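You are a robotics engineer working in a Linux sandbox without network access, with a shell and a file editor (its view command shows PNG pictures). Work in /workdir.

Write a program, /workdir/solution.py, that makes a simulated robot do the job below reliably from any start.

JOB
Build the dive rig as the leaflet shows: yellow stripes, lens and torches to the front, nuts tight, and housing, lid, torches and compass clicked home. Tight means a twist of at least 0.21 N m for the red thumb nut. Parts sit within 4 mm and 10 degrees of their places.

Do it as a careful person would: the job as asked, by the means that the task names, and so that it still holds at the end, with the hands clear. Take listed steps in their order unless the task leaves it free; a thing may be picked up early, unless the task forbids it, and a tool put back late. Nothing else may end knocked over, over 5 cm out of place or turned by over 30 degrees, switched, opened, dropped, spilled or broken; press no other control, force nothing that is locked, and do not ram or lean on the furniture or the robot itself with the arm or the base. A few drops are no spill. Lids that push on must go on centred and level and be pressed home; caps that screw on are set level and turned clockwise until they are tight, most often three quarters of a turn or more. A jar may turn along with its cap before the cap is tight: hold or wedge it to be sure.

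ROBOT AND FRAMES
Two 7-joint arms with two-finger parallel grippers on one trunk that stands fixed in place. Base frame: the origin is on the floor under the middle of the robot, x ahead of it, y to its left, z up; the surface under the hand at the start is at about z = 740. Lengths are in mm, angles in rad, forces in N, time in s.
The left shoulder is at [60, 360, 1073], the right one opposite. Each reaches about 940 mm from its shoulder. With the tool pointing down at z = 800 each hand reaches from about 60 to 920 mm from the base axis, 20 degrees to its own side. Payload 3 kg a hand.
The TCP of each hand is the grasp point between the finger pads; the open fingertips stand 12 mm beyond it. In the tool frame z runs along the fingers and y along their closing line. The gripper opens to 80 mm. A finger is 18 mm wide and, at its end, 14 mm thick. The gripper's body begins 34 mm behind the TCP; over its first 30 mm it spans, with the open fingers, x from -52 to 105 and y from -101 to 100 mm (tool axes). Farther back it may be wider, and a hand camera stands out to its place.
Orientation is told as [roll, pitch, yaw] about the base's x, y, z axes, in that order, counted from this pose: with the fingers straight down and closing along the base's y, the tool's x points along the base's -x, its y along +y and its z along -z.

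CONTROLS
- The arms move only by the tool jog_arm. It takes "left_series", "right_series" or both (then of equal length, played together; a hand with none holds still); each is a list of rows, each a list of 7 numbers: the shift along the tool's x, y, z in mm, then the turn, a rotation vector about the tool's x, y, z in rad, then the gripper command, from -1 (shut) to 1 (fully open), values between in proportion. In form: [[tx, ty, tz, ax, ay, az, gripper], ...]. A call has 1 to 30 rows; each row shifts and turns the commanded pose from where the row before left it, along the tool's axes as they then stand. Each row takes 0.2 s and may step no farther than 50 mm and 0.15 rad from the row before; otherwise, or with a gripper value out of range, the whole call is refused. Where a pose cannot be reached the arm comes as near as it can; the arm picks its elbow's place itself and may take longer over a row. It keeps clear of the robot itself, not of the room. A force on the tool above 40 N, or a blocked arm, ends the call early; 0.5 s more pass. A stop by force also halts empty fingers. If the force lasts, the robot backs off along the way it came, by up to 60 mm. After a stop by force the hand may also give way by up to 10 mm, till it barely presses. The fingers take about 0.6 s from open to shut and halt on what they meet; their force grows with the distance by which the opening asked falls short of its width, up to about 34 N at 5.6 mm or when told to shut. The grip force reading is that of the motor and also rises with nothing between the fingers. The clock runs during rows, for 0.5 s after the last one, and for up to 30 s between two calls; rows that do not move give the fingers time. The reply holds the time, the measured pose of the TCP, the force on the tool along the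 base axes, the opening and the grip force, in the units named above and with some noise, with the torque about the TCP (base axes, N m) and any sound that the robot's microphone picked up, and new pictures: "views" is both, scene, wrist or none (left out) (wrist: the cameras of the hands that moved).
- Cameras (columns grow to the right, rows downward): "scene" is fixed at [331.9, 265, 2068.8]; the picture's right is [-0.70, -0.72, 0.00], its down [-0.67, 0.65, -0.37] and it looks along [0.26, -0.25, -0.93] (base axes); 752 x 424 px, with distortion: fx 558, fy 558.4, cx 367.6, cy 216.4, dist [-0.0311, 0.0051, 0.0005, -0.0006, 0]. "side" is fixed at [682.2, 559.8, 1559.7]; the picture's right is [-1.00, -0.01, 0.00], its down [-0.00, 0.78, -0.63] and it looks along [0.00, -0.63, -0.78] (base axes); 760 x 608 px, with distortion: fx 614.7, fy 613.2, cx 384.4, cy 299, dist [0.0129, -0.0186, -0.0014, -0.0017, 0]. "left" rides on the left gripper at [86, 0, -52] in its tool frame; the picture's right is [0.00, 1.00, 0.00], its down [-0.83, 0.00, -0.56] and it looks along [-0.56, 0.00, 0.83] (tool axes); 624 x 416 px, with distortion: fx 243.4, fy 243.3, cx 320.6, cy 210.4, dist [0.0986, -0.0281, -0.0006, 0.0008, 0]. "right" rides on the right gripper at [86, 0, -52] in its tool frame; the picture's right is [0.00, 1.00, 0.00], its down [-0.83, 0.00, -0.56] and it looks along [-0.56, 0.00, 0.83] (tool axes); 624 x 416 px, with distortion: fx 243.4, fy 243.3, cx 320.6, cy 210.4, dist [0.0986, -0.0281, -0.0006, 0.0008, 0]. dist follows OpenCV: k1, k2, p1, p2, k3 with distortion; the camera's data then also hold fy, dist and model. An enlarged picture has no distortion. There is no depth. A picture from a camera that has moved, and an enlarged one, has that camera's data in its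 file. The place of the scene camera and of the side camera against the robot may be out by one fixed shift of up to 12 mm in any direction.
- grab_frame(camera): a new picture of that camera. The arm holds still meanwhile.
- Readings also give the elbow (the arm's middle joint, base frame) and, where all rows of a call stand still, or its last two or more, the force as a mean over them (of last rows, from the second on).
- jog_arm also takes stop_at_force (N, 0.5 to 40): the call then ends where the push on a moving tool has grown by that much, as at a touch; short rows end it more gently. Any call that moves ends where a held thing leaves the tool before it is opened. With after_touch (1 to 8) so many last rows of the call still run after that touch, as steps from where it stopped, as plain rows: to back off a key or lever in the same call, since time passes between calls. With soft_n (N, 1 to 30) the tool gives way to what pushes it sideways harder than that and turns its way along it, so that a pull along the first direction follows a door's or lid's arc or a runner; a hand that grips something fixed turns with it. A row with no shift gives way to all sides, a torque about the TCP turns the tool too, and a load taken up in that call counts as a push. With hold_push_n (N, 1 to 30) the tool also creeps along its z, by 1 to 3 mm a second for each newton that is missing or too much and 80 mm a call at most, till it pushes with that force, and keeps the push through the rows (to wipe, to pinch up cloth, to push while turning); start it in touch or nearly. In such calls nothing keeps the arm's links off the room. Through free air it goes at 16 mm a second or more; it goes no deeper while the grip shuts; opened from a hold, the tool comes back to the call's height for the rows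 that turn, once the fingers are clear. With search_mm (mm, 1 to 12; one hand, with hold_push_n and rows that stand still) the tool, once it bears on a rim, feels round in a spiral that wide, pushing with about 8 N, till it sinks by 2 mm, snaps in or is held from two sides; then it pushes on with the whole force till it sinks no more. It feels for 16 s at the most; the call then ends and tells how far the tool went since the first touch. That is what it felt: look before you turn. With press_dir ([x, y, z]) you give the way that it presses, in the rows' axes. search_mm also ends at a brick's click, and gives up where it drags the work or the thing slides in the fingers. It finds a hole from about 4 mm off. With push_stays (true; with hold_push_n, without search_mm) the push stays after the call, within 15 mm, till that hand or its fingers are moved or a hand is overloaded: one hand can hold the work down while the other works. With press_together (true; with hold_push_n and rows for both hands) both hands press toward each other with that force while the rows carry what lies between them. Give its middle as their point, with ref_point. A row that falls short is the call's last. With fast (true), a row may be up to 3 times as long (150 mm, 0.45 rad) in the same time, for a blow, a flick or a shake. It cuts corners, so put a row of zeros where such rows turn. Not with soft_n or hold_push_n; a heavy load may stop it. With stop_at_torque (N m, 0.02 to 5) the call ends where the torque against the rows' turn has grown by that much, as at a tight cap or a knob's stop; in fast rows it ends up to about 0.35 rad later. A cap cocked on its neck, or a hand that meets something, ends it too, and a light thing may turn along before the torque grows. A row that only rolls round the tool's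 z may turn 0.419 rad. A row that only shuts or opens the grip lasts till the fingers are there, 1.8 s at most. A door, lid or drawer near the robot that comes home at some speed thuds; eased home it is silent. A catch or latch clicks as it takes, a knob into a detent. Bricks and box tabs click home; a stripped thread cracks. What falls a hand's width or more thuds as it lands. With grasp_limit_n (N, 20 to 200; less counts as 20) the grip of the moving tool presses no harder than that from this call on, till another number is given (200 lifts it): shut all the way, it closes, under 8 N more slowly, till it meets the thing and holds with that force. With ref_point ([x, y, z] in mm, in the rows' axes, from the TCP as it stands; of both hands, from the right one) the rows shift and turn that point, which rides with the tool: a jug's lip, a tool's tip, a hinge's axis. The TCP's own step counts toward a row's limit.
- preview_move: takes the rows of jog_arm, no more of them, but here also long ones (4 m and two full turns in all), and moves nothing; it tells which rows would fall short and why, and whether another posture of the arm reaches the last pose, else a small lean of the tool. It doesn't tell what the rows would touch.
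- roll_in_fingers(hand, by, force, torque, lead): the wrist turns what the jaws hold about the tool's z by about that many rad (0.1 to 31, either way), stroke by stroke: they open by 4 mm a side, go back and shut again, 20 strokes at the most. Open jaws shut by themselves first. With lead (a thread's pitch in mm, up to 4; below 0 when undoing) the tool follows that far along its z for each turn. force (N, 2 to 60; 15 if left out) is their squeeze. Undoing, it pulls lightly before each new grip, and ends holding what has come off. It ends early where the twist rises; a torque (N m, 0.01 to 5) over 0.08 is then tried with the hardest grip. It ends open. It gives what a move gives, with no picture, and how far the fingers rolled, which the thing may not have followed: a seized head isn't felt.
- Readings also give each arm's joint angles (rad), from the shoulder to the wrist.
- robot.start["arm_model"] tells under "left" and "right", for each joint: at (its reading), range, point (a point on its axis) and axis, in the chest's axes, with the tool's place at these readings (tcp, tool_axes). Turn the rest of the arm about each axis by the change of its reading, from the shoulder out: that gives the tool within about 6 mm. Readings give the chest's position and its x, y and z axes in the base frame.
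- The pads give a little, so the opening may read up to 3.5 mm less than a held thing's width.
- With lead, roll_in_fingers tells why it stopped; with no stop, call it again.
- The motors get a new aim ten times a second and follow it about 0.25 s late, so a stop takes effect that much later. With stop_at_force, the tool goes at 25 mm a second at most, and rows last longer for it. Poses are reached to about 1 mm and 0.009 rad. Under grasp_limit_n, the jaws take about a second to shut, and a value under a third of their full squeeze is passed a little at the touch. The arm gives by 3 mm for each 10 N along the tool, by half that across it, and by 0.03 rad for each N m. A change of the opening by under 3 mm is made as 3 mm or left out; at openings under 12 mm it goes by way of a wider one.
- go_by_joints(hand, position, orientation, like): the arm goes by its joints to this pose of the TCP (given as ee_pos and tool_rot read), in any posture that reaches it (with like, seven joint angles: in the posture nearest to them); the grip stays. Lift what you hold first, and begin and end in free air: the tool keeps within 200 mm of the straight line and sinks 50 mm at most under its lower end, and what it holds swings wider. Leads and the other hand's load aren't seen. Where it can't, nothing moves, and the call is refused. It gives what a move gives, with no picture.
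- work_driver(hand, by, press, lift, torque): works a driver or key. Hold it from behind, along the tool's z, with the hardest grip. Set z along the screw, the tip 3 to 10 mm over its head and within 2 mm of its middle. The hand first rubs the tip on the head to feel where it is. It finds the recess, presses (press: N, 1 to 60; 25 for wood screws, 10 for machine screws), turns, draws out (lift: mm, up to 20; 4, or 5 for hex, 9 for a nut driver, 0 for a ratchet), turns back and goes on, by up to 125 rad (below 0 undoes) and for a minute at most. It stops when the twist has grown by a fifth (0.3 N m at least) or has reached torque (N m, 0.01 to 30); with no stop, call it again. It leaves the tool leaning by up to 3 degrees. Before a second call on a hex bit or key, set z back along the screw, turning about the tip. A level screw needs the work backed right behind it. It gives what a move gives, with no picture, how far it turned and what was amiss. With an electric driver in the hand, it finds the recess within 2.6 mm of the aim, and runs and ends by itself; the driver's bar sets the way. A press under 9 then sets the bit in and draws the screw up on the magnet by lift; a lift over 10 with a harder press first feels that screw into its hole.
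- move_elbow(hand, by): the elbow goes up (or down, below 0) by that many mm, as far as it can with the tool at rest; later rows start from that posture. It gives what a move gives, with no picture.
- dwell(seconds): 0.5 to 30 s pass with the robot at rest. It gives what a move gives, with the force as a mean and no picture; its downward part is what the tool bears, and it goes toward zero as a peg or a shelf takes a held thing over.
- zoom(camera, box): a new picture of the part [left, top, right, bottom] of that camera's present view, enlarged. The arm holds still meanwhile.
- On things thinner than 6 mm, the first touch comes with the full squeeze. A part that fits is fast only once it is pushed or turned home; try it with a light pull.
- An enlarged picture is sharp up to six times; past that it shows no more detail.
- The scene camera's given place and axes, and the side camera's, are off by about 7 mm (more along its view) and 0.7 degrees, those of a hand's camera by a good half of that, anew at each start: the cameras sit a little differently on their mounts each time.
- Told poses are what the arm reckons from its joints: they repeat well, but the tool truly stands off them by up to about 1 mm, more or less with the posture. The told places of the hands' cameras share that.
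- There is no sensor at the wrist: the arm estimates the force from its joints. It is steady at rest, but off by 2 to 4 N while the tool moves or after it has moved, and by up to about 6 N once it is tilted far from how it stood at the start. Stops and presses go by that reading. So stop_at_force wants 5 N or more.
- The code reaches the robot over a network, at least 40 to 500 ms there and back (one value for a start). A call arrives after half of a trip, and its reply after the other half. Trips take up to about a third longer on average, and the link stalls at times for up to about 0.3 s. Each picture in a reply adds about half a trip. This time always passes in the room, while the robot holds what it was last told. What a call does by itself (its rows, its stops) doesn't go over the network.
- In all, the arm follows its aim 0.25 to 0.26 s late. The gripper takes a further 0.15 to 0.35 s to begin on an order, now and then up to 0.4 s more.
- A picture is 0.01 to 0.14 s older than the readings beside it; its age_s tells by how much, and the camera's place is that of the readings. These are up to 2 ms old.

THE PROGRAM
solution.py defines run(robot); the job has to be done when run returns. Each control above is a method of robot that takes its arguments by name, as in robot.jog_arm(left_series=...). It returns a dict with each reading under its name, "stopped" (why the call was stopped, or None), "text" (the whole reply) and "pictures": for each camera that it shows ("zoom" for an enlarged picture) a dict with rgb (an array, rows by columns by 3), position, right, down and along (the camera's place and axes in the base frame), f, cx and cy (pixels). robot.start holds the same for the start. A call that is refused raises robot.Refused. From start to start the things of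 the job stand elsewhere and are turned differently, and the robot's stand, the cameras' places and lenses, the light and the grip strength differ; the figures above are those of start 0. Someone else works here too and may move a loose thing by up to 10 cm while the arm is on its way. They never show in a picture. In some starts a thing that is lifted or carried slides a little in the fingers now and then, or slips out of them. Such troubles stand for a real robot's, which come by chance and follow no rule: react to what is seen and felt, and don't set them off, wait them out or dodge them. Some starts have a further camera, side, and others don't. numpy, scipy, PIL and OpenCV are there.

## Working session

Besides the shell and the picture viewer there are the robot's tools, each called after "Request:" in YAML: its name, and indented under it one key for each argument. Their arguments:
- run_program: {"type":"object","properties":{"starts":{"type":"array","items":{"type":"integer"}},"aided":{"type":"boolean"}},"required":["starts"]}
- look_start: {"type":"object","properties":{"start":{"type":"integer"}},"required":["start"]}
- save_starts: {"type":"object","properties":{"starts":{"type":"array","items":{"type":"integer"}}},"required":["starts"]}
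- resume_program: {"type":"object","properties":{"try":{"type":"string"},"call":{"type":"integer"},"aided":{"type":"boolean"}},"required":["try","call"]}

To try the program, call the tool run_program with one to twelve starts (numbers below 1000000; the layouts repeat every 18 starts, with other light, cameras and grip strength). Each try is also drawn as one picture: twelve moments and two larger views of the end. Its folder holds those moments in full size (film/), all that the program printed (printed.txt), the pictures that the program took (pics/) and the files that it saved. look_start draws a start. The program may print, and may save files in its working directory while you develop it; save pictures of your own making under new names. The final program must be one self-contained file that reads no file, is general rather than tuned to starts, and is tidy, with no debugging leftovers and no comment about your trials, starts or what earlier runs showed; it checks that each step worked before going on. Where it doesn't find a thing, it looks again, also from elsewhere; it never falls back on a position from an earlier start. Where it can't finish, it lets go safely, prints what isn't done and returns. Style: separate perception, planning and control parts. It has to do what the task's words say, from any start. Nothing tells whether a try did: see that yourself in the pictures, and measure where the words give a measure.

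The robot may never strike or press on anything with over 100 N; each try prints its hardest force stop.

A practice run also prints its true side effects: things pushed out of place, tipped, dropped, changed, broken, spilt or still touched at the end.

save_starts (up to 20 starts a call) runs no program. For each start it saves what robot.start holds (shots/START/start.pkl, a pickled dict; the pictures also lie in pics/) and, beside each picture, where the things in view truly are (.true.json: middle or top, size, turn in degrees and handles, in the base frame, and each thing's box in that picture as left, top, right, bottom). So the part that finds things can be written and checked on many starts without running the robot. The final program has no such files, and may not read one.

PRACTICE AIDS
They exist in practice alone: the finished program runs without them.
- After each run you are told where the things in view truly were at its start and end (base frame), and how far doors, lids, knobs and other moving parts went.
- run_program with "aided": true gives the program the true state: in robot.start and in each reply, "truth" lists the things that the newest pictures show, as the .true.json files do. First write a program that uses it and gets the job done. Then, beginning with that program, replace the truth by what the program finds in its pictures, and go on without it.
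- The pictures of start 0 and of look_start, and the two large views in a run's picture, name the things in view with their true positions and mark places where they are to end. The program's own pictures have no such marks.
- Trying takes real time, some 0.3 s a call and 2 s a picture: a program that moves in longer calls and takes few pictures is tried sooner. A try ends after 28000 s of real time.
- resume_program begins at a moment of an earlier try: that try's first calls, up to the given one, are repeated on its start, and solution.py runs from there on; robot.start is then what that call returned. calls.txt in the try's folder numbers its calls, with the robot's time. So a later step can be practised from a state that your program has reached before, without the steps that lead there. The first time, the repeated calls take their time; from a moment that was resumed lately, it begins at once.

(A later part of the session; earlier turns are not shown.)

```bash
cd /workdir/tmp; grep "camera\|TROUBLE" ../runs/026_start38/trace.txt | grep -v suspect | awk '!/fallen camera/ || / e0\.[4-9]/' | sed 's/ in[01]\.[0-9] x=[^@]*/ /' | cut -c1-130 | head -60; grep "suspect camera" ../runs/026_start38/trace.txt | sed 's/ in[01]\.[0-9] x=[^@]*/ /' | awk '{gsub(/[\[\]]/," ")} ($5-520)^2+($6-320)^2<70^2' | head -8
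```

```text
[26] found camera #51 e0.77 c0.96 n398 @640.8,344.4,744.0 y91.4 l0.00
[38] TROUBLE dropped on purpose
[68] plan camera False 2.90 0.00 w 26
[72] confirm camera #173 e0.76 c1.00 n244 @640.7,345.0,744.1 y91.9 l0.00
[72] take camera left [641.11 332.25 784.52  -1.54   0.21   0.01] 42 [-10.6 -30.8]
[75] confirm camera #177 e0.77 c1.00 n237 @641.0,345.2,744.2 y91.5 l0.00
[79] DROPPED camera [547. 327. 779.]
[80] TROUBLE dropped on purpose
[94] fallen camera #254 e0.79 c0.93 n1208 @521.6,332.2,761.2 y152.5 l1.66
[135] ===== 1_camera t=325.9 cpu 118
[135] plan camera False 28.90 0.00 w 44
[139] confirm camera #276 e0.84 c0.88 n282 @523.1,331.9,761.2 y152.0 l1.66
[139] take camera left [513.52 311.54 765.44   2.68   0.24   0.28] 60 [-3.  -5.7]
[142] confirm camera #281 e0.71 c0.49 n218 @523.2,331.4,761.1 y152.2 l1.66
[523] fallen camera #2301 e0.40 c0.93 n1004 @819.5,-250.6,790.5 y-63.0 l2.11
[567] TROUBLE no camera was found
[769] TROUBLE no camera was found
[970] TROUBLE no camera was found
[1196] TROUBLE no camera was found
[1429] TROUBLE no camera was found
[1581] fallen camera #7662 e0.79 c0.90 n1266 @521.6,332.0,760.7 y152.4 l1.66
[1581] plan camera False 28.90 0.00 w 44
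[1585] confirm camera #7669 e0.84 c0.95 n270 @522.8,331.7,761.1 y152.1 l1.66
[1585] take camera left [513.23 311.42 765.44   2.68   0.23   0.27] 60 [-2.9 -6. ]
[1588] confirm camera #7675 e0.75 c0.62 n217 @523.3,331.3,761.0 y152.2 l1.66
[1592] DROPPED camera [523. 332. 790.]
[1593] TROUBLE dropped on purpose
[1641] fallen camera #7924 e0.75 c0.84 n1321 @520.6,333.2,761.0 y147.1 l1.67
[1641] plan camera False 31.40 0.00 w 44
[1644] confirm camera #7931 e0.83 c1.00 n225 @521.1,333.2,761.1 y146.9 l1.67
[1644] take camera left [510.57 313.33 764.62  -0.53   0.44   0.54] 60 [-1.7 -8.9]
[1647] confirm camera #7936 e0.77 c1.00 n233 @520.7,333.0,761.2 y146.9 l1.67
[1652] held camera #7939 e0.61 c0.72 n235 @439.1,333.1,859.8 y61.9 l1.56
[1657] confirm camera #7940 e0.73 c0.90 n269 @442.1,338.8,772.0 y150.8 l1.57
[1668] fallen camera #8020 e0.70 c0.96 n1190 @403.1,359.6,772.1 y-146.5 l1.57
[1668] plan camera False 20.10 0.00 w 26
[1671] confirm camera #8023 e0.70 c0.99 n228 @401.5,360.5,772.0 y-145.5 l1.57
[1671] take camera left [408.42 356.56 797.53  -0.5    0.    -0.  ] 42 [-44.4 -35. ]
[1674] confirm camera #8025 e0.74 c0.93 n229 @403.0,359.5,772.0 y-146.7 l1.57
[1679] held camera #8031 e0.40 c0.32 n177 @452.5,333.2,797.4 y-125.0 l1.46
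[1684] confirm camera #8033 e0.69 c0.60 n186 @451.6,330.3,772.0 y-120.8 l1.57
[2096] TROUBLE no camera was found
[2302] TROUBLE no camera was found
GAVE UP no camera was found
 88  suspect camera black  512. 310. 755.  #199 e0.77 c0.90 n315 @517.7,333.3,769.5 y153.5 l1.70
 88  suspect camera black  521. 275. 755.  #206 e0.38 c0.86 n195 @518.8,293.3,797.1 y-100.4 l2.85
 88  suspect camera black  552. 334. 755.  #213 e0.37 c0.96 n220 @527.7,319.6,777.2 y171.8 l1.60
 149  suspect camera black  506. 285. 755.  #311 e0.37 c0.92 n244 @523.7,291.4,788.1 y37.6 l1.96
 149  suspect camera black  510. 311. 755.  #318 e0.41 c0.89 n167 @497.1,328.0,791.0 y63.4 l3.03
 149  suspect camera black  552. 312. 755.  #325 e0.40 c0.83 n167 @527.4,312.7,787.4 y66.0 l2.98
 163  suspect camera black  503. 286. 755.  #402 e0.30 c0.80 n125 @518.7,312.5,803.5 y-101.0 l1.92
 163  suspect camera black  506. 314. 755.  #409 e0.56 c0.93 n248 @529.1,309.5,788.8 y-110.4 l2.97
```

```bash
cd /workdir; ls; ls src tmp | head -120; wc -l src/*.py; ls runs 2>/dev/null | tail -20
```

```text
pics
runs
shots
solution.py
src
start0
tmp
src:
00_head.py
10_geometry.py
20_shapes.py
21_parts.py
22_hand.py
23_kinds.py
30_view.py
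31_fit.py
32_find.py
32z_tumble.py
33_scene.py
40_reach.py
41_grasps.py
42_steps.py
50_arm.py
60_job.py

tmp:
a.txt
b.txt
ba.pkl
base_exp.py
build.py
cal0.pkl
cal0b.pkl
dev.py
dims.py
e1.py
e2.py
e3.py
e4.py
e5.py
e6.py
e7.py
e8.py
ed.py
exp2.py
fallen.pkl
fx.pkl
hooks.py
lev1.pkl
lev2.pkl
m1.png
m2.png
mont.py
scene0.pkl
scene1.pkl
scene11.pkl
scene12.pkl
scene14.pkl
scene16.pkl
scene17.pkl
scene2.pkl
scene4.pkl
scene8.pkl
scene9.pkl
src_017
src_019
src_020
src_024
t1.py
t10.py
t11.py
t12.py
t13.py
t14.py
t15.py
t16.py
t17.py
t18.py
t19.py
t2.py
t20.py
t21.py
t22.py
t23.py
t24.py
t25.py
t26.py
t27.py
t28.py
t29.py
t3.py
t30.py
t31.py
t32.py
t33.py
t34.py
t35.py
t36.py
t37.py
t38.py
t39.py
t4.py
t40.py
t41.py
t42.py
t43.py
t44.py
t5.py
t6.py
t7.py
t8.py
t9.py
tr.sh
truth.py
v.py
x1.py
x_drops.py
x_fuzz.py
x_once.py
    13 src/00_head.py
    81 src/10_geometry.py
   153 src/20_shapes.py
    79 src/21_parts.py
    76 src/22_hand.py
    49 src/23_kinds.py
   218 src/30_view.py
   141 src/31_fit.py
   125 src/32_find.py
   103 src/32z_tumble.py
   312 src/33_scene.py
   169 src/40_reach.py
   354 src/41_grasps.py
    42 src/42_steps.py
   185 src/50_arm.py
   551 src/60_job.py
  2651 total
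023_start28
023_start30
023_start31
024_start22
024_start26
024_start27
024_start29
024_start32
024_start33
024_start49
024_start67
025_start22
026_start18
026_start19
026_start34
026_start35
026_start38
026_start39
026_start41
026_start42
```

```bash
cd /workdir; cat src/60_job.py
```

```text
# ----------------------------------------------------------------------------
# Control: moving about and looking
# ----------------------------------------------------------------------------

class Workplace:
    """Both arms and the scene that they work in."""
    SURVEY_BOX = [125, 60, 515, 320]

    def __init__(self, robot):
        self.link = Link(robot)
        self.arms = [Arm(self.link, side) for side in ("left", "right")]
        self.scene = Scene()
        self.chance = np.random.default_rng(0)

    def other(self, arm):
        return self.arms[arm is self.arms[0]]

    def travel(self, arm, goal):
        """Get the other arm out of the way, and go to the goal or to a safe height above it."""
        other = self.other(arm)
        if other.linkage.side * other.tool[1, 3] < 380 and not self.scene.hands:
            self.park(other)
        self.cross(arm, goal)

    def cross(self, arm, goal):
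        """Rise, and cross over all that is in the way; a load goes slowly and stays low."""
        start, stride, slope = (arm.tool, 28, 0.8) if arm.load else (arm.tool, 45, 0.0)
        course, length = arm.sweep(start, goal, stride)
        marks = np.linspace(0, 1, int(length / 10) + 2)
        heights = np.full(len(marks), TABLE + 200)
        if self.scene.fixtures:
            load = apply(arm.in_hand, arm.load.kind.shape.shell[::3]) if arm.load else np.zeros((0, 3))
            tools = np.array([course(mark) for mark in marks])
            heights = Relief(self.scene, [arm.load]).cruise(tools, arm.linkage, round(arm.width), load)
        if arm.load:
            heights[[0, -1]] = np.maximum(heights[[0, -1]], [start[2, 3], goal[2, 3]])
        heights = (heights - slope * np.maximum(length * np.abs(marks[:, None] - marks) - 25, 0)).max(axis=1)
        if not arm.load:
            heights = np.maximum(heights, np.interp(marks, [0, 1], [start[2, 3], goal[2, 3]]))
        if heights[0] > start[2, 3] + 2:
            way = arm.line(raised(start, heights[0] - start[2, 3]), stride=stride)
        else:
            way = []
        for share in eased(length, stride):
            T = course(share)
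            way.append(raised(T, np.interp(share, marks, heights) - T[2, 3]))
        arm.go(way)
        arm.lift_elbow()

    def park(self, arm):
        home = tool_at(420, arm.linkage.side * 400, TABLE + 320)
        self.cross(arm, home)
        easy = arm.linkage.postures(home[None])[0][0]
        if np.abs(arm.read("joint angles") - easy).max() > 0.8:
            self.link.call("go_by_joints", hand=arm.side, position=home[:3, 3].tolist(),
                           orientation=[0, 0, 0], like=easy.tolist())

    def survey(self):
        """Calibrate the cameras and find the trays and the things."""
        wide, close = [], []
        for arm in self.arms:
            for y in (330, 110):
                self.travel(arm, tool_at(610, arm.linkage.side * y, TABLE + 340, pitch=0.22))
                if arm.mount is CAMERA_MOUNT:
                    arm.calibrate()
                wide.append(arm.wide_view())
                close.append(arm.zoomed_view(self.SURVEY_BOX))
            if arm.mount is CAMERA_MOUNT:
                raise Trouble(f"the {arm.side} camera does not show the fingers")
        if not self.scene.find_fixtures(wide):
            raise Trouble("the trays were not found")
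        for views in (close, wide):
            self.scene.find(views, KINDS.values())
        middle = pose(*np.mean(self.scene.table, axis=0), TABLE)
        self.scene.lost = [Thing(kind, middle) for kind in KINDS.values() for _ in range(self.scene.missing(kind))]

    def hover(self, arm, x, y, height):
        """Bring a hand's camera over a spot of the table, or as near to it as is easy."""
        spots = np.linspace([max(x, 370), y], [520, arm.linkage.side * 250], 30)
        tools = np.array([tool_at(*spot, TABLE + height, pitch=0.25) for spot in spots])
        self.travel(arm, tools[np.argmax(arm.linkage.strain(tools, Relief(self.scene)) < 2.2)])
        if arm.asked < WIDEST:
            arm.set_fingers(WIDEST)

    def nearer_arm(self, point):
        return self.arms[bool(point[1] < 0)]

    def examine(self, kind, suspect):
        """Look closely at a suspect from all sides. Tells whether it is a thing of this kind."""
        arm, (x, y, _), views = self.nearer_arm(suspect.middle), suspect.middle, []
        ends = suspect.view.on_plane(np.tile(suspect.pixel, (2, 1)), np.array([TABLE, suspect.top + 15]))
        box = (np.r_[ends, [suspect.middle]][:, None] + kind.shape.radius * np.r_[np.eye(3), -np.eye(3)]).reshape(-1, 3)
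        for dx, dy in ((20, 90), (120, 0), (20, -90)):
            self.hover(arm, x + dx, y + dy, 230 + max(suspect.top - TABLE - 100, 0))
            views.append(arm.view_of(box))
        return self.scene.find_fallen(views, kind, suspect)

    def search(self, kind, near):
        """Look from place after place, nearest first, for a thing of this kind with any side up."""
        (low, high), examined = self.scene.table, []
        spots = list(product(self.scene.bench[0, 3] + np.array([-40, 130, 290]),
                             np.linspace(low[1] + 200, high[1] - 150, 5)))
        for spot in [near[:2] + [20, 0], *sorted(spots, key=lambda spot: norm(spot - near[:2]))]:
            arm = self.nearer_arm(spot)
            self.hover(arm, *(spot + self.chance.uniform(-20, 20, 2)), 260)
            fresh = [suspect for suspect in self.scene.suspects(arm.wide_view(), kind)
                     if sum(norm((suspect.middle - place)[:2]) < 40 for place in examined) < 2]
            for suspect in fresh[:2]:
                examined.append(suspect.middle)
                if self.examine(kind, suspect):
                    return True
        return False

    def search_lost(self):
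        """Look for each thing that has been lost sight of, and at the rig, which may have moved with it."""
        for base in self.scene.named("base", mounted=True) if self.scene.lost else ():
            arm = self.nearer_arm(self.scene.lost[-1].middle)
            self.hover(arm, *base.middle[:2] + self.chance.uniform([30, -40], [90, 40]), 290)
            self.follow_rig([arm.wide_view()])
        while self.scene.lost:
            thing = self.scene.lost[-1]
            if self.scene.missing(thing.kind):
                self.search(thing.kind, thing.middle)
            self.scene.lost.pop()

    def follow_rig(self, views):
        scene = self.scene
        if not (scene.follow_rig(views) or scene.follow_rig(views, 4) or scene.find_rig(views[0])):
            raise Trouble("the rig is not where it was")


# ----------------------------------------------------------------------------
# Control: taking things and setting them down
# ----------------------------------------------------------------------------

class Handler(Workplace):
    """Moves loose things about."""
    HOVER = 70.0

    def approach(self, plan):
        """Bring the open fingers round a thing. Tells whether it was still where the plan has it."""
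        arm, thing, expected = plan.arm, plan.thing, plan.grip
        self.travel(arm, raised(expected, self.HOVER))
        arm.set_fingers(plan.pick.opening + 30)
        if not self.scene.confirm_round([arm.wide_view()], thing):
            self.scene.lose(thing)
            return False
        lack = Relief(self.scene, but=[thing]).hand_lack(plan.grip, plan.pick.opening)
        TRACE("take", thing.kind.name, arm.side, bearings(plan.grip).round(2), plan.pick.opening, lack[:, 0].round(1))
        if gap_between(expected, plan.grip) > 8 or lack[:, 0].max() > 1.5:
            return False
        arm.set_fingers(plan.pick.opening)
        if not arm.feel(raised(plan.grip, 22)):
            expected = plan.grip
            if not self.scene.confirm([arm.wide_view()], thing) or gap_between(expected, plan.grip) > 5:
                thing.failed.append(expected)
                arm.go(arm.line(raised(arm.tool, self.HOVER)))
                return False
            arm.feel(plan.grip, slow=10)
        if gap_between(arm.tool, plan.grip) > 2.5:
            raise Trouble(f"the hand met something on its way to the {thing.kind.name}")
        return True

    def take(self, plan):
        """Pick a thing up. Tells whether it was still where the plan has it."""
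        arm, thing = plan.arm, plan.thing
        try:
            if not self.approach(plan):
                return False
            free = arm.push
            arm.set_fingers(arm.SHUT)
            TRACE("gripped", arm.width, (arm.tool[:3, 3] - plan.grip[:3, 3]).round(1))
            if not plan.grasp.least < arm.width < plan.grasp.width + 1.5:
                raise Trouble(f"the fingers missed the {thing.kind.name}")
        except Trouble:
            thing.failed.append(plan.grip)
            raise
        if self.other(arm).load is thing:
            self.let_go(self.other(arm), backward=True)
        held = inv(plan.grasp.tool)
        held[[0, 2], 3] = (inv(arm.tool) @ thing.pose @ plan.pick.turn)[[0, 2], 3]
        arm.load, arm.in_hand, arm.held_width = thing, held, arm.width
        if arm.follow(arm.line(raised(arm.tool, 20), stride=10), rest=0):
            raise Trouble(f"the {thing.kind.name} did not come up with the hand")
        if free - arm.push > 8.5 and thing.kind.name != "base":
            arm.feel(plan.grip, force=20)
            self.scene.lose(thing)
            self.let_go(arm)
            raise Trouble(f"the {thing.kind.name} is caught on something")
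        return True

    def let_go(self, arm, backward=False):
        arm.set_fingers(arm.width + Planner.LET_GO)
        arm.load = None
        arm.go(arm.line(arm.tool @ pose(z=-180) if backward else raised(arm.tool, self.HOVER), stride=25))

    def hand_over(self, giver, place, goals):
        """Hold a thing up and have the other hand take it, in a grasp that can bring it to a goal."""
        thing, taker = giver.load, self.other(giver)
        self.travel(giver, place.goal @ inv(giver.in_hand))
        self.see_hold(giver, [giver.wide_view(), giver.view_of(apply(thing.pose, thing.kind.shape.edge))])
        self.scene.hands, thing.failed = [Thing(KINDS["giving hand"], giver.tool)], []
        try:
            plan = Planner(self.scene, [taker], thing).transfer(goals)
            if not plan or not self.take(plan):
                raise Trouble(f"the {thing.kind.name} could not be passed from hand to hand")
            return plan
        except Trouble:
            if giver.load:
                self.let_go(taker)
                self.park(taker)
            raise
        finally:
            self.scene.hands = []

    def see_hold(self, arm, views):
        """See how the thing sits in the fingers. Tells whether the pictures show it."""
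        if not arm.holds:
            raise Trouble(f"the {arm.load.kind.name} has slipped out of the fingers")
        seen = self.scene.follow_held(views, arm.load, arm.tool)
        arm.in_hand = inv(arm.tool) @ arm.load.pose
        return seen

    def set_down(self, arm, place):
        """Lower the held thing till it touches the table, let go, and see how it has come to rest."""
        def above(height):
            return raised(place.goal @ inv(arm.in_hand), height)

        thing = arm.load
        self.travel(arm, above(25))
        self.see_hold(arm, [arm.wide_view()])
        if not arm.feel(above(10)):
            arm.feel(above(-3), slow=8)
        TRACE("set down", (thing.pose[:3, 3] - place.goal[:3, 3]).round(1), arm.push)
        if not arm.holds:
            raise Trouble(f"the {thing.kind.name} has slipped out of the fingers")
        self.let_go(arm)
        thing.pose, thing.failed = place.rest, []
        if not self.scene.confirm([arm.wide_view()], thing) or lean(place.rest) > 0.01:
            self.scene.lose(thing)

    def empty_hand(self, arm):
        """Set aside what the hand holds, or take note that it is gone."""
        thing = arm.load
        if thing:
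            arm.set_fingers(arm.SHUT)
        if thing and arm.holds:
            planner = Planner(self.scene, self.arms, thing)
            hanging = planner.rests([(TOOL_DOWN @ arm.in_hand, 0)])
            place = planner.place_held(arm, planner.stages[0]) or planner.place_held(arm, hanging)
            if not place:
                raise Trouble(f"there is no place to set the {thing.kind.name} down")
            self.set_down(arm, place)
        elif thing or arm.tool[2, 3] < TABLE + 200:
            self.scene.lose(thing)
            self.let_go(arm)

    def fetch(self, kind, goals):
        """Take up a thing of this kind in a grasp that can bring it to one of the goals."""
        for _ in range(10):
            self.search_lost()
            if not self.scene.named(kind.name) and not self.search(kind, self.scene.bench[:3, 3]):
                raise Trouble(f"no {kind.name} was found")
            things = self.scene.named(kind.name)
            things = [t for t in things if gap_between(t.pose, self.scene.bench) < 180] or things
            plan = next_transfer(self.scene, self.arms, things, goals)
            if not plan:
                self.scene.lose(things[0])
                raise Trouble(f"there is no way to take the {kind.name}")
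            TRACE("plan", plan.thing.kind.name, goals.has(plan.place.rest), round(plan.cost, 1), plan.place.drop, "w", plan.grasp.width)
            if not self.take(plan):
                continue
            if plan.hands_over:
                return self.hand_over(plan.arm, plan.place, goals)
            if goals.has(plan.place.rest):
                return plan
            self.set_down(plan.arm, plan.place)
        raise Trouble(f"the {kind.name} could not be taken")


# ----------------------------------------------------------------------------
# Control: putting the parts on the rig
# ----------------------------------------------------------------------------

class Insertion:
    """A held part on its way into its seat."""

    def __init__(self, work, plan, step):
        self.work, self.scene, self.step = work, work.scene, step
        self.arm, self.part = plan.arm, plan.arm.load
        self.carrier = self.scene.named(step.carrier, mounted=True)[0]
        self.local = inv(self.carrier.pose) @ plan.place.goal
        self.drop = plan.place.drop

    @property
    def seat(self):
        return self.carrier.pose @ self.local

    def above(self, height):
        """The tool's pose when the part is that high over its seat."""
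        return raised(self.seat, height) @ inv(self.arm.in_hand)

    @property
    def height(self):
        return self.arm.tool[2, 3] - self.above(0)[2, 3]

    def sight_past(self):
        """See the rig from before and behind it, past a part that hides it from straight above."""
        arm, bench, views = self.arm, self.scene.bench, []
        for side in (1, -1):
            self.work.travel(arm, shifted(self.above(self.step.entry + 25), side * 105 * bench[:3, 1]))
            for view in (arm.wide_view(), arm.view_of(apply(self.carrier.pose, self.carrier.kind.shape.edge))):
                view.blockers.append(self.part.body)
                views.append(view)
        self.work.follow_rig(views)

    def sight(self):
        """See both the held part and the rig in the same pictures."""
        arm, edge = self.arm, self.part.kind.shape.edge
        views = [arm.wide_view(),
                 arm.view_of(np.r_[apply(self.part.pose, edge), apply(raised(self.seat, self.step.entry), edge)])]
        if not self.work.see_hold(arm, views):
            raise Trouble(f"the {self.step.part} is not in the fingers as it was")
        if not self.step.hides_rig:
            self.work.follow_rig(views)
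        if self.carrier.kind.name != "base":
            self.scene.follow_carrier(views, self.carrier)

    def line_up(self):
        """Bring the part to just over where it enters, and see that the hand can follow it down."""
        arm, entry = self.arm, self.step.entry
        if self.step.hides_rig:
            self.sight_past()
        self.work.travel(arm, self.above(entry + 15))
        for _ in range(4):
            self.sight()
            miss = norm((self.part.pose[:3, 3] - self.seat[:3, 3])[:2])
            TRACE("miss", (self.above(0)[:2, 3] - arm.tool[:2, 3]).round(2), turn_between(arm.tool, self.above(0)).round(3), self.height)
            if self.height < entry + 10 and miss < 1.2 and norm(turn_between(arm.tool, self.above(0))) < 0.025:
                break
            if miss > 3 and self.height > entry + 10:
                arm.go(arm.line(self.above(self.height)))
            arm.feel(self.above(entry + 6))
        goals = Goals(self.seat[None], self.seat[None], self.step.slide)
        place = Planner(self.scene, [arm], self.part, closest=0).place_held(arm, goals)
        TRACE("drop", self.drop, place and place.drop)
        if not place:
            raise Trouble(f"the {self.step.part} has slid too far in the fingers")
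        self.drop = place.drop
        arm.feel(self.above(entry + 3))

    @property
    def is_down(self):
        if not self.arm.holds:
            raise Trouble(f"the {self.step.part} has slipped out of the fingers")
        return self.height < max(self.drop, self.step.thread) + 3.2

    def lower(self):
        """Lower the part in. Tells whether it went as far as it should."""
        arm, step = self.arm, self.step
        free, clicks = arm.push, self.work.link.clicks
        if not arm.feel(self.above(step.entry - 4), slow=7):
            arm.feel(self.above(self.drop if self.drop > 1.5 else -2), slow=6)
        TRACE("inserted", round(self.height, 1), arm.read("ft_force"), free)
        if not self.is_down:
            arm.feel_round()
            TRACE("felt", (arm.tool[:3, 3] - self.above(0)[:3, 3]).round(1), arm.read("ft_force"))
        if not self.is_down:
            return False
        for force in (30, 36) if step.clicks else ():
            if self.work.link.clicks == clicks:
                arm.press(force, free)
        return not step.clicks or self.work.link.clicks > clicks

    def carry_out(self):
        """Put the part in and let go of it."""
        for _ in range(3):
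            self.line_up()
            if self.lower():
                self.arm.set_fingers(self.arm.width + Planner.LET_GO)
                self.arm.load, self.part.pose = None, raised(self.seat, self.step.thread)
                return
            self.arm.feel(self.above(self.step.entry + 15))
        raise Trouble(f"the {self.step.part} does not go in")


class Builder(Handler):
    """Builds the rig step by step, with one arm at a time."""
    NUT_HOLD = 18.5
    LEAD = 1.25

    def __init__(self, robot):
        super().__init__(robot)
        self.done, self.clicked = {}, set()

    def place_base(self):
        kind, bench = KINDS["base"], self.scene.bench
        self.search_lost()
        if not any(kind.is_at(t.pose, bench, 10, 0.1) for t in self.scene.named("base")):
            plan = self.fetch(kind, Goals(bench[None], bench[None], most_tilt=0.63))
            self.set_down(plan.arm, plan.place)
        for base in self.scene.named("base"):
            base.mounted = kind.is_at(base.pose, bench, 10, 0.1)
        if not self.scene.named("base", mounted=True):
            raise Trouble("the base does not stand where it was put")

    def seat(self, step):
        return self.scene.named(step.carrier, mounted=True)[0].pose @ step.seat

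    def stroke(self, arm, seat, opening, push, angle, stride, torque):
        """Take a new hold on a nut and turn it. Tells whether its twist stopped the turn."""
        def centre():
            return tool_at(*seat[:2, 3], seat[2, 3] + self.NUT_HOLD, bearings(arm.tool)[3])

        arm.set_fingers(36)
        if gap_between(arm.tool, centre()) > 10 and arm.feel(centre(), slow=10):
            raise Trouble("the fingers do not get round the nut")
        arm.follow([centre()], rest=0)
        room = arm.linkage.roll_room(arm.read("joint angles")) - 0.35
        if room < angle:
            arm.roll(room - angle)
            arm.follow([centre()], rest=0)
        arm.set_fingers(opening)
        if not 25 < arm.width < 32:
            raise Trouble("the nut is not between the fingers")
        arm.follow([raised(arm.tool, -push)], rest=0)
        stopped = arm.roll(angle, stride, stop_at_torque=torque)
        TRACE("stroke", angle, arm.read("wrist_torque"), arm.read("ft_force"), arm.width)
        return bool(stopped)

    def screw(self, arm, nut, seat):
        """Spin a nut down its post with a light grip, and tighten it with the hardest."""
        def tighten():
            return self.stroke(arm, seat, arm.SHUT, 4, 0.8, 0.05, 0.38)

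        expected = (nut.pose[2, 3] - seat[2, 3]) / self.LEAD * 2 * pi
        for left in np.arange(expected, -30, -5):
            stopped = self.stroke(arm, seat, 28, 1, 5, 0.41, 0.45 if left > 13 else 0.25)
            nut.pose = raised(seat, max(left - 5, 0) * self.LEAD / (2 * pi))
            if (stopped or left < 0) and tighten() and tighten():
                arm.set_fingers(40)
                return
        raise Trouble("the nut does not get tight")

    def inspect(self, arm, part, step):
        """See, from the front, that a part is home."""
        def home(T):
            return T is not None and gap_between(T, self.seat(step)) < 3 + 2 * step.clicks and lean(T) < 0.1

        self.travel(arm, tool_at(*part.middle + 70 * UP))
        views = [arm.wide_view(), arm.view_of(apply(part.pose, part.kind.shape.edge))]
        seen = self.scene.over_seat(views, part, self.seat(step), step.entry)
        if not home(seen) and self.scene.follow_rig(views):
            seen = self.scene.over_seat(views, part, self.seat(step), step.entry)
        part.mounted = home(seen)
        if not part.mounted:
            self.scene.lose(part)
            raise Trouble(f"the {step.part} is not home")
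        part.pose, self.done[step] = self.seat(step), part

    def in_seat(self, step):
        """A part that is already in its seat without having been checked there, or None."""
        kind, goal = KINDS[step.part], raised(self.seat(step), step.thread / 2)
        return next((thing for thing in self.scene.named(step.part) if step.clicks == (step in self.clicked)
                     and kind.is_at(thing.pose, goal, 3 + step.thread / 2, 0.15)), None)

    def mount(self, step):
        self.search_lost()
        part = self.in_seat(step)
        if part:
            arm = self.nearer_arm(part.middle)
            self.travel(arm, tool_at(*part.middle + 50 * UP))
        else:
            self.clicked.discard(step)
            plan = self.fetch(KINDS[step.part], step.goals(self.seat(step)))
            part, arm = plan.thing, plan.arm
            Insertion(self, plan, step).carry_out()
            if step.clicks:
                self.clicked.add(step)
        if step.thread:
            try:
                self.screw(arm, part, self.seat(step))
            except Trouble:
                self.scene.lose(part)
                raise
        arm.go(arm.line(raised(arm.tool, 45), stride=25))
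        self.inspect(arm, part, step)

    def review(self):
        """See that the parts on top, which nothing holds down, are all still home."""
        for step in STEPS:
            if step.carrier == "bar":
                self.inspect(self.arms[1], self.done.pop(step), step)

    def persist(self, action, *arguments):
        """Try an action till it works, with empty hands each time."""
        for tries in range(8):
            try:
                for arm in self.arms if tries else ():
                    self.empty_hand(arm)
                return action(*arguments)
            except Trouble as trouble:
                TRACE("TROUBLE", trouble)
                CHECKPOINT(self, None)
                print(f"Trying again: {trouble}.")
                last = trouble
        raise last

    def mount_all(self):
        for step in STEPS:
            if step not in self.done:
                CHECKPOINT(self, f"{STEPS.index(step)}_{step.part}")
                self.persist(self.mount, step)

    def build(self):
        if not self.scene.fixtures:
            self.persist(self.survey)
        CHECKPOINT(self, "base")
        if not self.scene.named("base", mounted=True):
            self.persist(self.place_base)
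        for _ in range(3):
            self.mount_all()
            CHECKPOINT(self, "end")
            with suppress(Trouble):
                return self.review()
        self.mount_all()

    def withdraw(self):
        """Let go of everything and take the hands away."""
        for arm in self.arms:
            for action in (self.empty_hand, self.empty_hand, self.park):
                with suppress(Trouble):
                    action(arm)

    def not_done(self):
        names = [step.part for step in STEPS if step not in self.done]
        return names if self.scene.named("base", mounted=True) else ["base"] + names


def run(robot):
    builder = Builder(robot)
    try:
        builder.build()
    except Trouble as trouble:
        print(f"Stopping: {trouble}.")
    finally:
        builder.withdraw()
    missing = builder.not_done()
    print(f"Not done: {', '.join(missing)}." if missing else "The rig is built.")
```

```bash
cd /workdir; cat src/00_head.py src/10_geometry.py src/23_kinds.py src/33_scene.py
```

```text
"""Builds the dive rig of the leaflet with a two-armed robot."""

from contextlib import suppress
from dataclasses import dataclass, field, replace
from functools import cached_property, lru_cache
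from itertools import product

import cv2
import numpy as np
from numpy import pi
from numpy.linalg import inv, norm
from scipy.ndimage import gaussian_filter1d, grey_dilation
from scipy.spatial.transform import Rotation
# ----------------------------------------------------------------------------
# Geometry: poses are 4 x 4 matrices, lengths are mm
# ----------------------------------------------------------------------------

UP = np.array([0.0, 0.0, 1.0])
TOOL_DOWN = np.diag([-1.0, 1.0, -1.0, 1.0])


def pose(x=0.0, y=0.0, z=0.0, yaw=0.0, pitch=0.0, roll=0.0):
    T = np.eye(4)
    T[:3, :3] = Rotation.from_euler("xyz", [roll, pitch, yaw]).as_matrix()
    T[:3, 3] = x, y, z
    return T


def twist(step):
    """The pose for a shift (first three numbers) and a rotation vector."""
    T = np.eye(4)
    T[:3, :3] = cv2.Rodrigues(np.array(step[3:6], float))[0]
    T[:3, 3] = step[:3]
    return T


def apply(T, points):
    return np.asarray(points, float) @ T[:3, :3].T + T[:3, 3]


def shifted(T, by):
    out = T.copy()
    out[:3, 3] += by
    return out


def raised(T, by):
    return shifted(T, by * UP)


def placed(T, position):
    out = T.copy()
    out[:3, 3] = position
    return out


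def nudged(T, step):
    """T shifted, and turned about its own origin, along the outer axes."""
    return placed(twist(step) @ T, T[:3, 3] + step[:3])


def turn_between(A, B):
    """The rotation vector, in the outer axes, that turns A into B."""
    return Rotation.from_matrix(B[:3, :3] @ A[:3, :3].T).as_rotvec()


def blend(A, B, share):
    return nudged(A, share * np.r_[B[:3, 3] - A[:3, 3], turn_between(A, B)])


def gap_between(A, B):
    return float(norm(A[:3, 3] - B[:3, 3]))


def heading(T):
    return float(np.arctan2(T[1, 0], T[0, 0]))


def lean(T):
    return float(np.arccos(np.clip(T[2, 2], -1, 1)))


def wrap(angle):
    return (angle + pi) % (2 * pi) - pi


def unit(v):
    return v / np.maximum(norm(v, axis=-1, keepdims=True), 1e-9)


def box_distance(points, centre, half):
    """Signed distance from points to an upright box."""
    d = np.abs(points - centre) - half
    return norm(np.maximum(d, 0), axis=-1) + np.minimum(d.max(axis=-1), 0)


@dataclass(eq=False)
class Kind:
    """A kind of thing: how many there are, and what it is known by.

    turns is the number of headings at which it looks the same (0: it is round);
    foot is its height over the tray's floor where a holder carries it; a thing
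    that flips looks the same upside down.
    """
    name: str
    count: int
    key: int
    turns: int = 1
    foot: float = 0.0
    flips: bool = False

    @cached_property
    def shape(self):
        return Shape(SOLIDS[self.name], 2.0 if self.count else 4.0)

    @cached_property
    def headings(self):
        """The turns about its upright axis that leave it the same."""
        count = self.turns or 24
        return np.array([pose(yaw=2 * pi * k / count) for k in range(count)])

    @cached_property
    def symmetries(self):
        """All the turns that leave it the same."""
        flip = pose(z=self.shape.high[2], pitch=pi)
        return np.concatenate([self.headings, flip @ self.headings]) if self.flips else self.headings

    def is_at(self, T, goal, gap, angle):
        """Whether a thing at pose T is within this gap and angle of a goal."""
        return any(gap_between(T @ S, goal) < gap
                   and (norm(turn_between(T @ S, goal)) if self.turns else lean(inv(goal) @ T @ S)) < angle
                   for S in self.symmetries)


KINDS = {kind.name: kind for kind in (
    Kind("first tray", 0, BEIGE), Kind("second tray", 0, BEIGE), Kind("leaflet", 0, WHITE),
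    Kind("giving hand", 0, ANY),
    Kind("base", 1, BLUE), Kind("bar", 1, BLUE, foot=7), Kind("float", 2, YELLOW, 0, flips=True),
    Kind("nut", 2, RED, 0), Kind("lid", 1, TEAL, 2), Kind("filter", 1, ORANGE, 2, foot=2, flips=True),
    Kind("torch", 2, RED, foot=4), Kind("camera", 1, RED), Kind("grip", 2, BLACK, 0, flips=True),
    Kind("compass", 1, BLACK), Kind("housing", 1, BLACK), Kind("weight", 2, STEEL, 0, flips=True))}




# ----------------------------------------------------------------------------
# Perception: the scene
# ----------------------------------------------------------------------------


@dataclass(eq=False)
class Thing:
    kind: Kind
    pose: np.ndarray
    mounted: bool = False
    failed: list = field(default_factory=list)

    @property
    def body(self):
        return self.kind.shape, self.pose

    @property
    def middle(self):
        return apply(self.pose, self.kind.shape.middle)


@dataclass(eq=False)
class Suspect:
    """Something unaccounted for that shows a colour round a pixel and rests lower than top."""
    view: View
    pixel: np.ndarray
    colour: int
    top: float
    middle: np.ndarray = None


class Scene:
    """What is known of the things on the table, where the lost ones were last, and any hand in the way."""

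    def __init__(self):
        self.fixtures, self.things, self.lost, self.hands = [], [], [], []

    def named(self, name, mounted=False):
        return [t for t in self.things if t.kind.name == name and t.mounted == mounted]

    def missing(self, kind):
        return kind.count - sum(t.kind is kind for t in self.things)

    def lose(self, thing):
        if thing in self.things:
            self.things.remove(thing)
            self.lost.append(thing)

    def bodies(self, but=()):
        return [t.body for t in self.things + self.hands if t not in but]

    @property
    def bench(self):
        """The place, in front of the trays, at which the rig is built facing the robot."""
        return pose(self.fixtures[0].pose[0, 3] - 250, 0, TABLE, -pi / 2)

    @property
    def table(self):
        """The least and the greatest x and y of the table top. A wall stands along the least y."""
        middle = (self.fixtures[0].pose[:2, 3] + self.fixtures[1].pose[:2, 3]) / 2
        return middle + [-425, -685], middle + [370, 615]

    def floor(self, point):
        for tray in self.fixtures[:2]:
            if (np.abs(apply(inv(tray.pose), point)[:2]) < tray.kind.shape.high[:2]).all():
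                return TABLE + TRAY_FLOOR
        return TABLE

    def on_table(self, point):
        """Whether a point is on the table in front of the leaflet."""
        sheet, (low, high) = self.fixtures[2], self.table
        x, y, _ = apply(inv(sheet.pose), point)
        return y < (-8 if abs(x) < sheet.kind.shape.high[0] else 120) and all(low - 20 < point[:2]) and point[1] < high[1]

    def find_fixtures(self, views):
        """Find the two trays, which face the robot, and the leaflet behind them."""
        trays = []
        for kind, side in ((KINDS["first tray"], 1), (KINDS["second tray"], -1)):
            template = TrayTemplate(kind.shape)
            found = [(*template.best_place(view, pixels, TABLE, (-pi / 2 - 0.1, -pi / 2 + 0.1)), view)
                     for view in views for pixels in patches(view, BEIGE, view.covered([]), 3000)
                     if side * view.on_plane(pixels, TABLE)[:, 1].mean() > 0]
            (x, y, yaw), score, view = max(found, key=lambda f: f[1], default=((0, 0, 0), 0, None))
            if score < 0.35:
                return False
            result = fit_pose([view], [(kind.shape, pose(x, y, TABLE, yaw))], [1, 1, 0, 0, 0, 0.006])
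            TRACE(kind.name, score, result)
            trays.append(Thing(kind, result.pose))
        x, y, _ = (trays[0].pose[:3, 3] + trays[1].pose[:3, 3]) / 2
        sheet = Thing(KINDS["leaflet"], pose(x + 180, y - 54, TABLE, -pi / 2))
        result = fit_pose(views, [sheet.body], [5, 3, 0, 0, 0, 0.01])
        TRACE("leaflet", result)
        if result.edges > 0.5:
            sheet.pose = result.pose
        self.fixtures = trays + [sheet]
        return True

    def guesses(self, view, kind, taken):
        """Poses at which a thing of this kind may stand, going by one picture."""
        if kind.key == STEEL:
            for x, y, _ in ring_centres(view, (22.5, 5.7), TABLE + 13.5, taken):
                yield pose(x, y, TABLE)
            return
        template = (OutlineTemplate if kind.name == "camera" else Template)(kind.shape, pose(), kind.key)
        z = TABLE + TRAY_FLOOR + kind.foot
        for pixels in patches(view, kind.key, taken, 12):
            spots = view.on_plane(pixels, z + template.anchors[:, 2].mean())
            size = norm(spots - spots.mean(axis=0), axis=1).max()
            wanted = norm(template.anchors - template.anchors.mean(axis=0), axis=1).max()
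            if not 0.3 * wanted < size < 2 * wanted + 45 or not self.on_table(spots.mean(axis=0)):
                continue
            yaws = (0, 2 * pi / kind.turns if kind.turns else 0)
            (x, y, yaw), score = template.best_place(view, pixels, z, yaws)
            if score > 0.5:
                yield pose(x, y, z, yaw)
                if kind.key == BLUE:
                    yield pose(x, y, z, yaw + pi)

    def refit(self, views, kind, guess, but=(), loose=1.0):
        """The pose of a thing that rests about as guessed."""
        yaw = loose * 2.5 / kind.shape.radius if kind.turns or lean(guess) > 0.1 else 0
        if kind.name == "bar":
            sigma = [2.5 * loose, 2.5 * loose, 4, 0.1, 0.03, yaw]
            return best_of(fit_pose(views, [(kind.shape, guess @ pose(roll=roll))], sigma, self.bodies(but))
                           for roll in (0, 0.22, -0.22))
        return fit_pose(views, [(kind.shape, guess)], [2 * loose, 2 * loose, 0.3, 0, 0, yaw], self.bodies(but),
                        frame=pose(*apply(guess, kind.shape.middle)))

    def settled(self, view, kind, guess):
        """A guess, set down on what carries it and fitted to the picture."""
        ray = apply(guess, kind.shape.middle) - view.pose[:3, 3]
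        for _ in range(2):
            guess = shifted(guess, ray * (self.floor(guess[:3, 3]) + kind.foot - guess[2, 3]) / ray[2])
        return self.refit([view], kind, guess)

    def overlaps(self, kind, T):
        """Whether a thing at this pose would be where another one is known to be."""
        middle = apply(T, kind.shape.middle)
        return any(norm(apply(t.pose, t.kind.shape.surface) - middle, axis=1).min() < 10
                   or norm(t.middle - middle) < 18 for t in self.things)

    def find(self, views, kinds):
        """Add the things of these kinds that the pictures show standing upright."""
        for kind in kinds:
            if not self.missing(kind):
                continue
            fits = [self.settled(view, kind, guess) for view in views
                    for guess in self.guesses(view, kind, view.covered(self.bodies()))]
            for result in sorted(fits, key=lambda f: -f.score * f.in_picture):
                good = (result.sure and result.in_picture > 0.5
                        and self.on_table(result.pose[:3, 3]) and not self.overlaps(kind, result.pose))
                if good and self.missing(kind):
                    TRACE("found", kind.name, result)
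                    self.things.append(Thing(kind, result.pose))

    def top_along(self, view, pixel):
        """The greatest height at which a thing seen at this pixel can rest on what is known."""
        eye = view.pose[:3, 3]
        ray = unit(view.on_plane(pixel[None], TABLE)[0] - eye)
        points = np.concatenate([[[0, 0, TABLE]]] + [apply(T, shape.shell) for shape, T in self.bodies()])
        return points[norm(np.cross(points - eye, ray), axis=1) < 25, 2].max(initial=TABLE + 15) + 3

    def marks(self, view, kind):
        """Pixels, each with a colour of this kind of thing, that no known thing accounts for."""
        if kind.key == STEEL:
            for z in TABLE + np.array([13.5, 26, 45, 66]):
                for centre in ring_centres(view, (22.5, 5.7), z, view.covered([t.body for t in self.things if t.kind is kind])):
                    yield view.project(centre), STEEL
            return
        for colour in {kind.key, BLACK} & set(kind.shape.colour) if kind.key != BLUE else [BLUE]:
            for pixels in patches(view, colour, view.covered(self.bodies(), colour, 3), 25):
                spots = view.on_plane(pixels, TABLE + 20)
                if kind.shape.radius / 15 < norm(spots - spots.mean(axis=0), axis=1).max() < 2 * kind.shape.radius + 25:
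                    yield pixels.mean(axis=0), colour

    def suspects(self, view, kind):
        """What in a picture could be a thing of this kind with any side up, likeliest first."""
        tumbler, found = Tumbler(kind, [view], self.bodies()), []
        for pixel, colour in self.marks(view, kind):
            suspect = Suspect(view, pixel, colour, self.top_along(view, pixel))
            if self.on_table(view.on_plane(pixel[None], TABLE + 15)[0]):
                result = tumbler.best_lie(suspect)
                TRACE("suspect", kind.name, COLOURS[colour], view.on_plane(pixel[None], TABLE + 15)[0].round(), result)
                if result and result.score > 0.35:
                    suspect.middle = apply(result.pose, kind.shape.middle)
                    found.append((result.evidence, suspect))
        return [suspect for _, suspect in sorted(found, key=lambda pair: -pair[0])]

    def find_fallen(self, views, kind, suspect):
        """Add a thing if these further pictures of a suspect show one. Tells whether they do."""
        result = Tumbler(kind, [suspect.view] + views, self.bodies()).best_lie(suspect, rounds=1)
        TRACE("fallen", kind.name, result)
        if not result or not result.sure:
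            return False
        T = result.pose
        if kind.flips and T[2, 2] < 0:
            T = T @ kind.symmetries[-1]
        if not kind.turns:
            T = T @ pose(yaw=np.arctan2(T[2, 1], T[2, 0]))
        lowest = min(apply(T, kind.shape.edge), key=lambda point: point[2])
        gap = lowest[2] - self.floor(lowest)
        thing = Thing(kind, raised(T, -gap) if -3 < gap < 1.5 else T)
        if any(t.kind is kind and norm(t.middle - thing.middle) < 10 for t in self.things):
            return False
        self.things.append(thing)
        return True

    def confirm(self, views, thing):
        """Bring a loose thing's pose up to date, or note its loss. Tells whether it was seen."""
        result = self.refit(views, thing.kind, thing.pose, but=[thing])
        if result.score < 0.5:
            result = best_of([result, self.refit(views, thing.kind, thing.pose, but=[thing], loose=3.0)])
        TRACE("confirm", thing.kind.name, result)
        if result.sure or result.holds and gap_between(result.pose, thing.pose) < 2.5:
            thing.pose = result.pose
            return True
        if result.count > 60 and result.in_picture > 0.6:
            self.lose(thing)
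        return False

    def confirm_round(self, views, thing):
        """Confirm a thing and what is next to it. Tells whether the thing was seen."""
        near = [t for t in self.things if t is not thing and not t.mounted and norm(t.middle - thing.middle) < 140]
        for tray in self.fixtures[:2]:
            if norm(tray.middle - thing.middle) < 200:
                result = fit_pose(views, [tray.body], [1, 1, 0, 0, 0, 0.006], self.bodies())
                TRACE("confirm tray", result)
                tray.pose = result.pose if result.holds else tray.pose
        seen = self.confirm(views, thing)
        for other in near:
            self.confirm(views, other)
        self.find(views, {t.kind for t in near + [thing] if t not in self.things and lean(t.pose) < 0.01})
        return seen

    def move_rig(self, motion):
        for thing in self.things:
            if thing.mounted:
                thing.pose = motion @ thing.pose

    def find_rig(self, view):
        """Find the rig after it has been moved. Tells whether that worked."""
        plate = (self.named("bar", True) or self.named("base", True))[0]
        template, z, yaw = Template(plate.kind.shape, pose(), BLUE), plate.pose[2, 3], heading(plate.pose)
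        loose = view.covered([t.body for t in self.things if not t.mounted])
        places = [template.best_place(view, pixels, z, (yaw - 0.8, yaw + 0.8)) for pixels in patches(view, BLUE, loose, 300)]
        for (x, y, yaw), _ in sorted(places, key=lambda pair: -pair[1])[:3]:
            motion = pose(x, y, z, yaw) @ inv(plate.pose)
            self.move_rig(motion)
            if self.follow_rig([view], 3):
                return True
            self.move_rig(inv(motion))
        return False

    def follow_rig(self, views, loose=1.0):
        """Bring the pose of the rig, with all that is on it, up to date."""
        plates = self.named("base", True) + self.named("bar", True)
        motion = np.eye(4)
        for scale in sorted({loose, 1.0}, reverse=True):
            others = [(t.kind.shape, motion @ t.pose if t.mounted else t.pose) for t in self.things if t not in plates]
            result = fit_pose(views, [(t.kind.shape, motion @ t.pose) for t in plates],
                              [2 * scale, 2 * scale, 1.2, 0, 0, 0.015 * scale], others)
            motion = result.pose @ inv(plates[0].pose)
            TRACE("rig", result)
        if result.holds:
            self.move_rig(motion)
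        return result.holds

    def follow_carrier(self, views, thing):
        """Take up the play that a part has in its seat on the rig."""
        result = fit_pose(views, [thing.body], [0.6, 0.6, 0.3, 0, 0, 0.6 / thing.kind.shape.radius],
                          self.bodies(but=[thing]))
        TRACE("carrier", thing.kind.name, result)
        if result.holds:
            thing.pose = result.pose

    def follow_held(self, views, thing, tool):
        """Bring the pose of a thing in the fingers up to date; the pads keep it centred and square."""
        roll = 0.04 if thing.kind.name == "compass" else 0.008
        others = self.bodies(but=[thing])

        def attempt(loose, swing=0.0):
            sigma = [1.5 * loose, 0.3, 1.5 * loose, 0.008 * loose, 0.04 * loose, roll]
            guess = tool @ pose(pitch=swing) @ inv(tool) @ thing.pose
            return fit_pose(views, [(thing.kind.shape, guess)], sigma, others, frame=tool)

        result = attempt(1)
        if result.score < 0.58:
            result = best_of([result, attempt(3), attempt(5)])
        if not result.holds:
            result = best_of(attempt(4, swing) for swing in (-0.3, 0.3, -0.6, 0.6))
        TRACE("held", thing.kind.name, result)
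        if result.holds:
            thing.pose = result.pose
        return result.holds

    def over_seat(self, views, thing, seat, entry):
        """The pose of a part that was let go over its seat, if it is seen there or above it."""
        others = self.bodies(but=[thing])

        def attempt(height, loose):
            turn = 0.04 if thing.kind.turns else 0
            sigma = loose * np.array([1, 1, 2.5, 0.03, 0.03, turn])
            return fit_pose(views, [(thing.kind.shape, raised(seat, height))], sigma, others)

        result = attempt(0, 1)
        TRACE("seated", thing.kind.name, result)
        if not result.sure:
            result = best_of([result, *(attempt(height, 2) for height in np.arange(0, entry + 8, 8))])
            TRACE("above", thing.kind.name, result)
        return result.pose if result.holds else None
```

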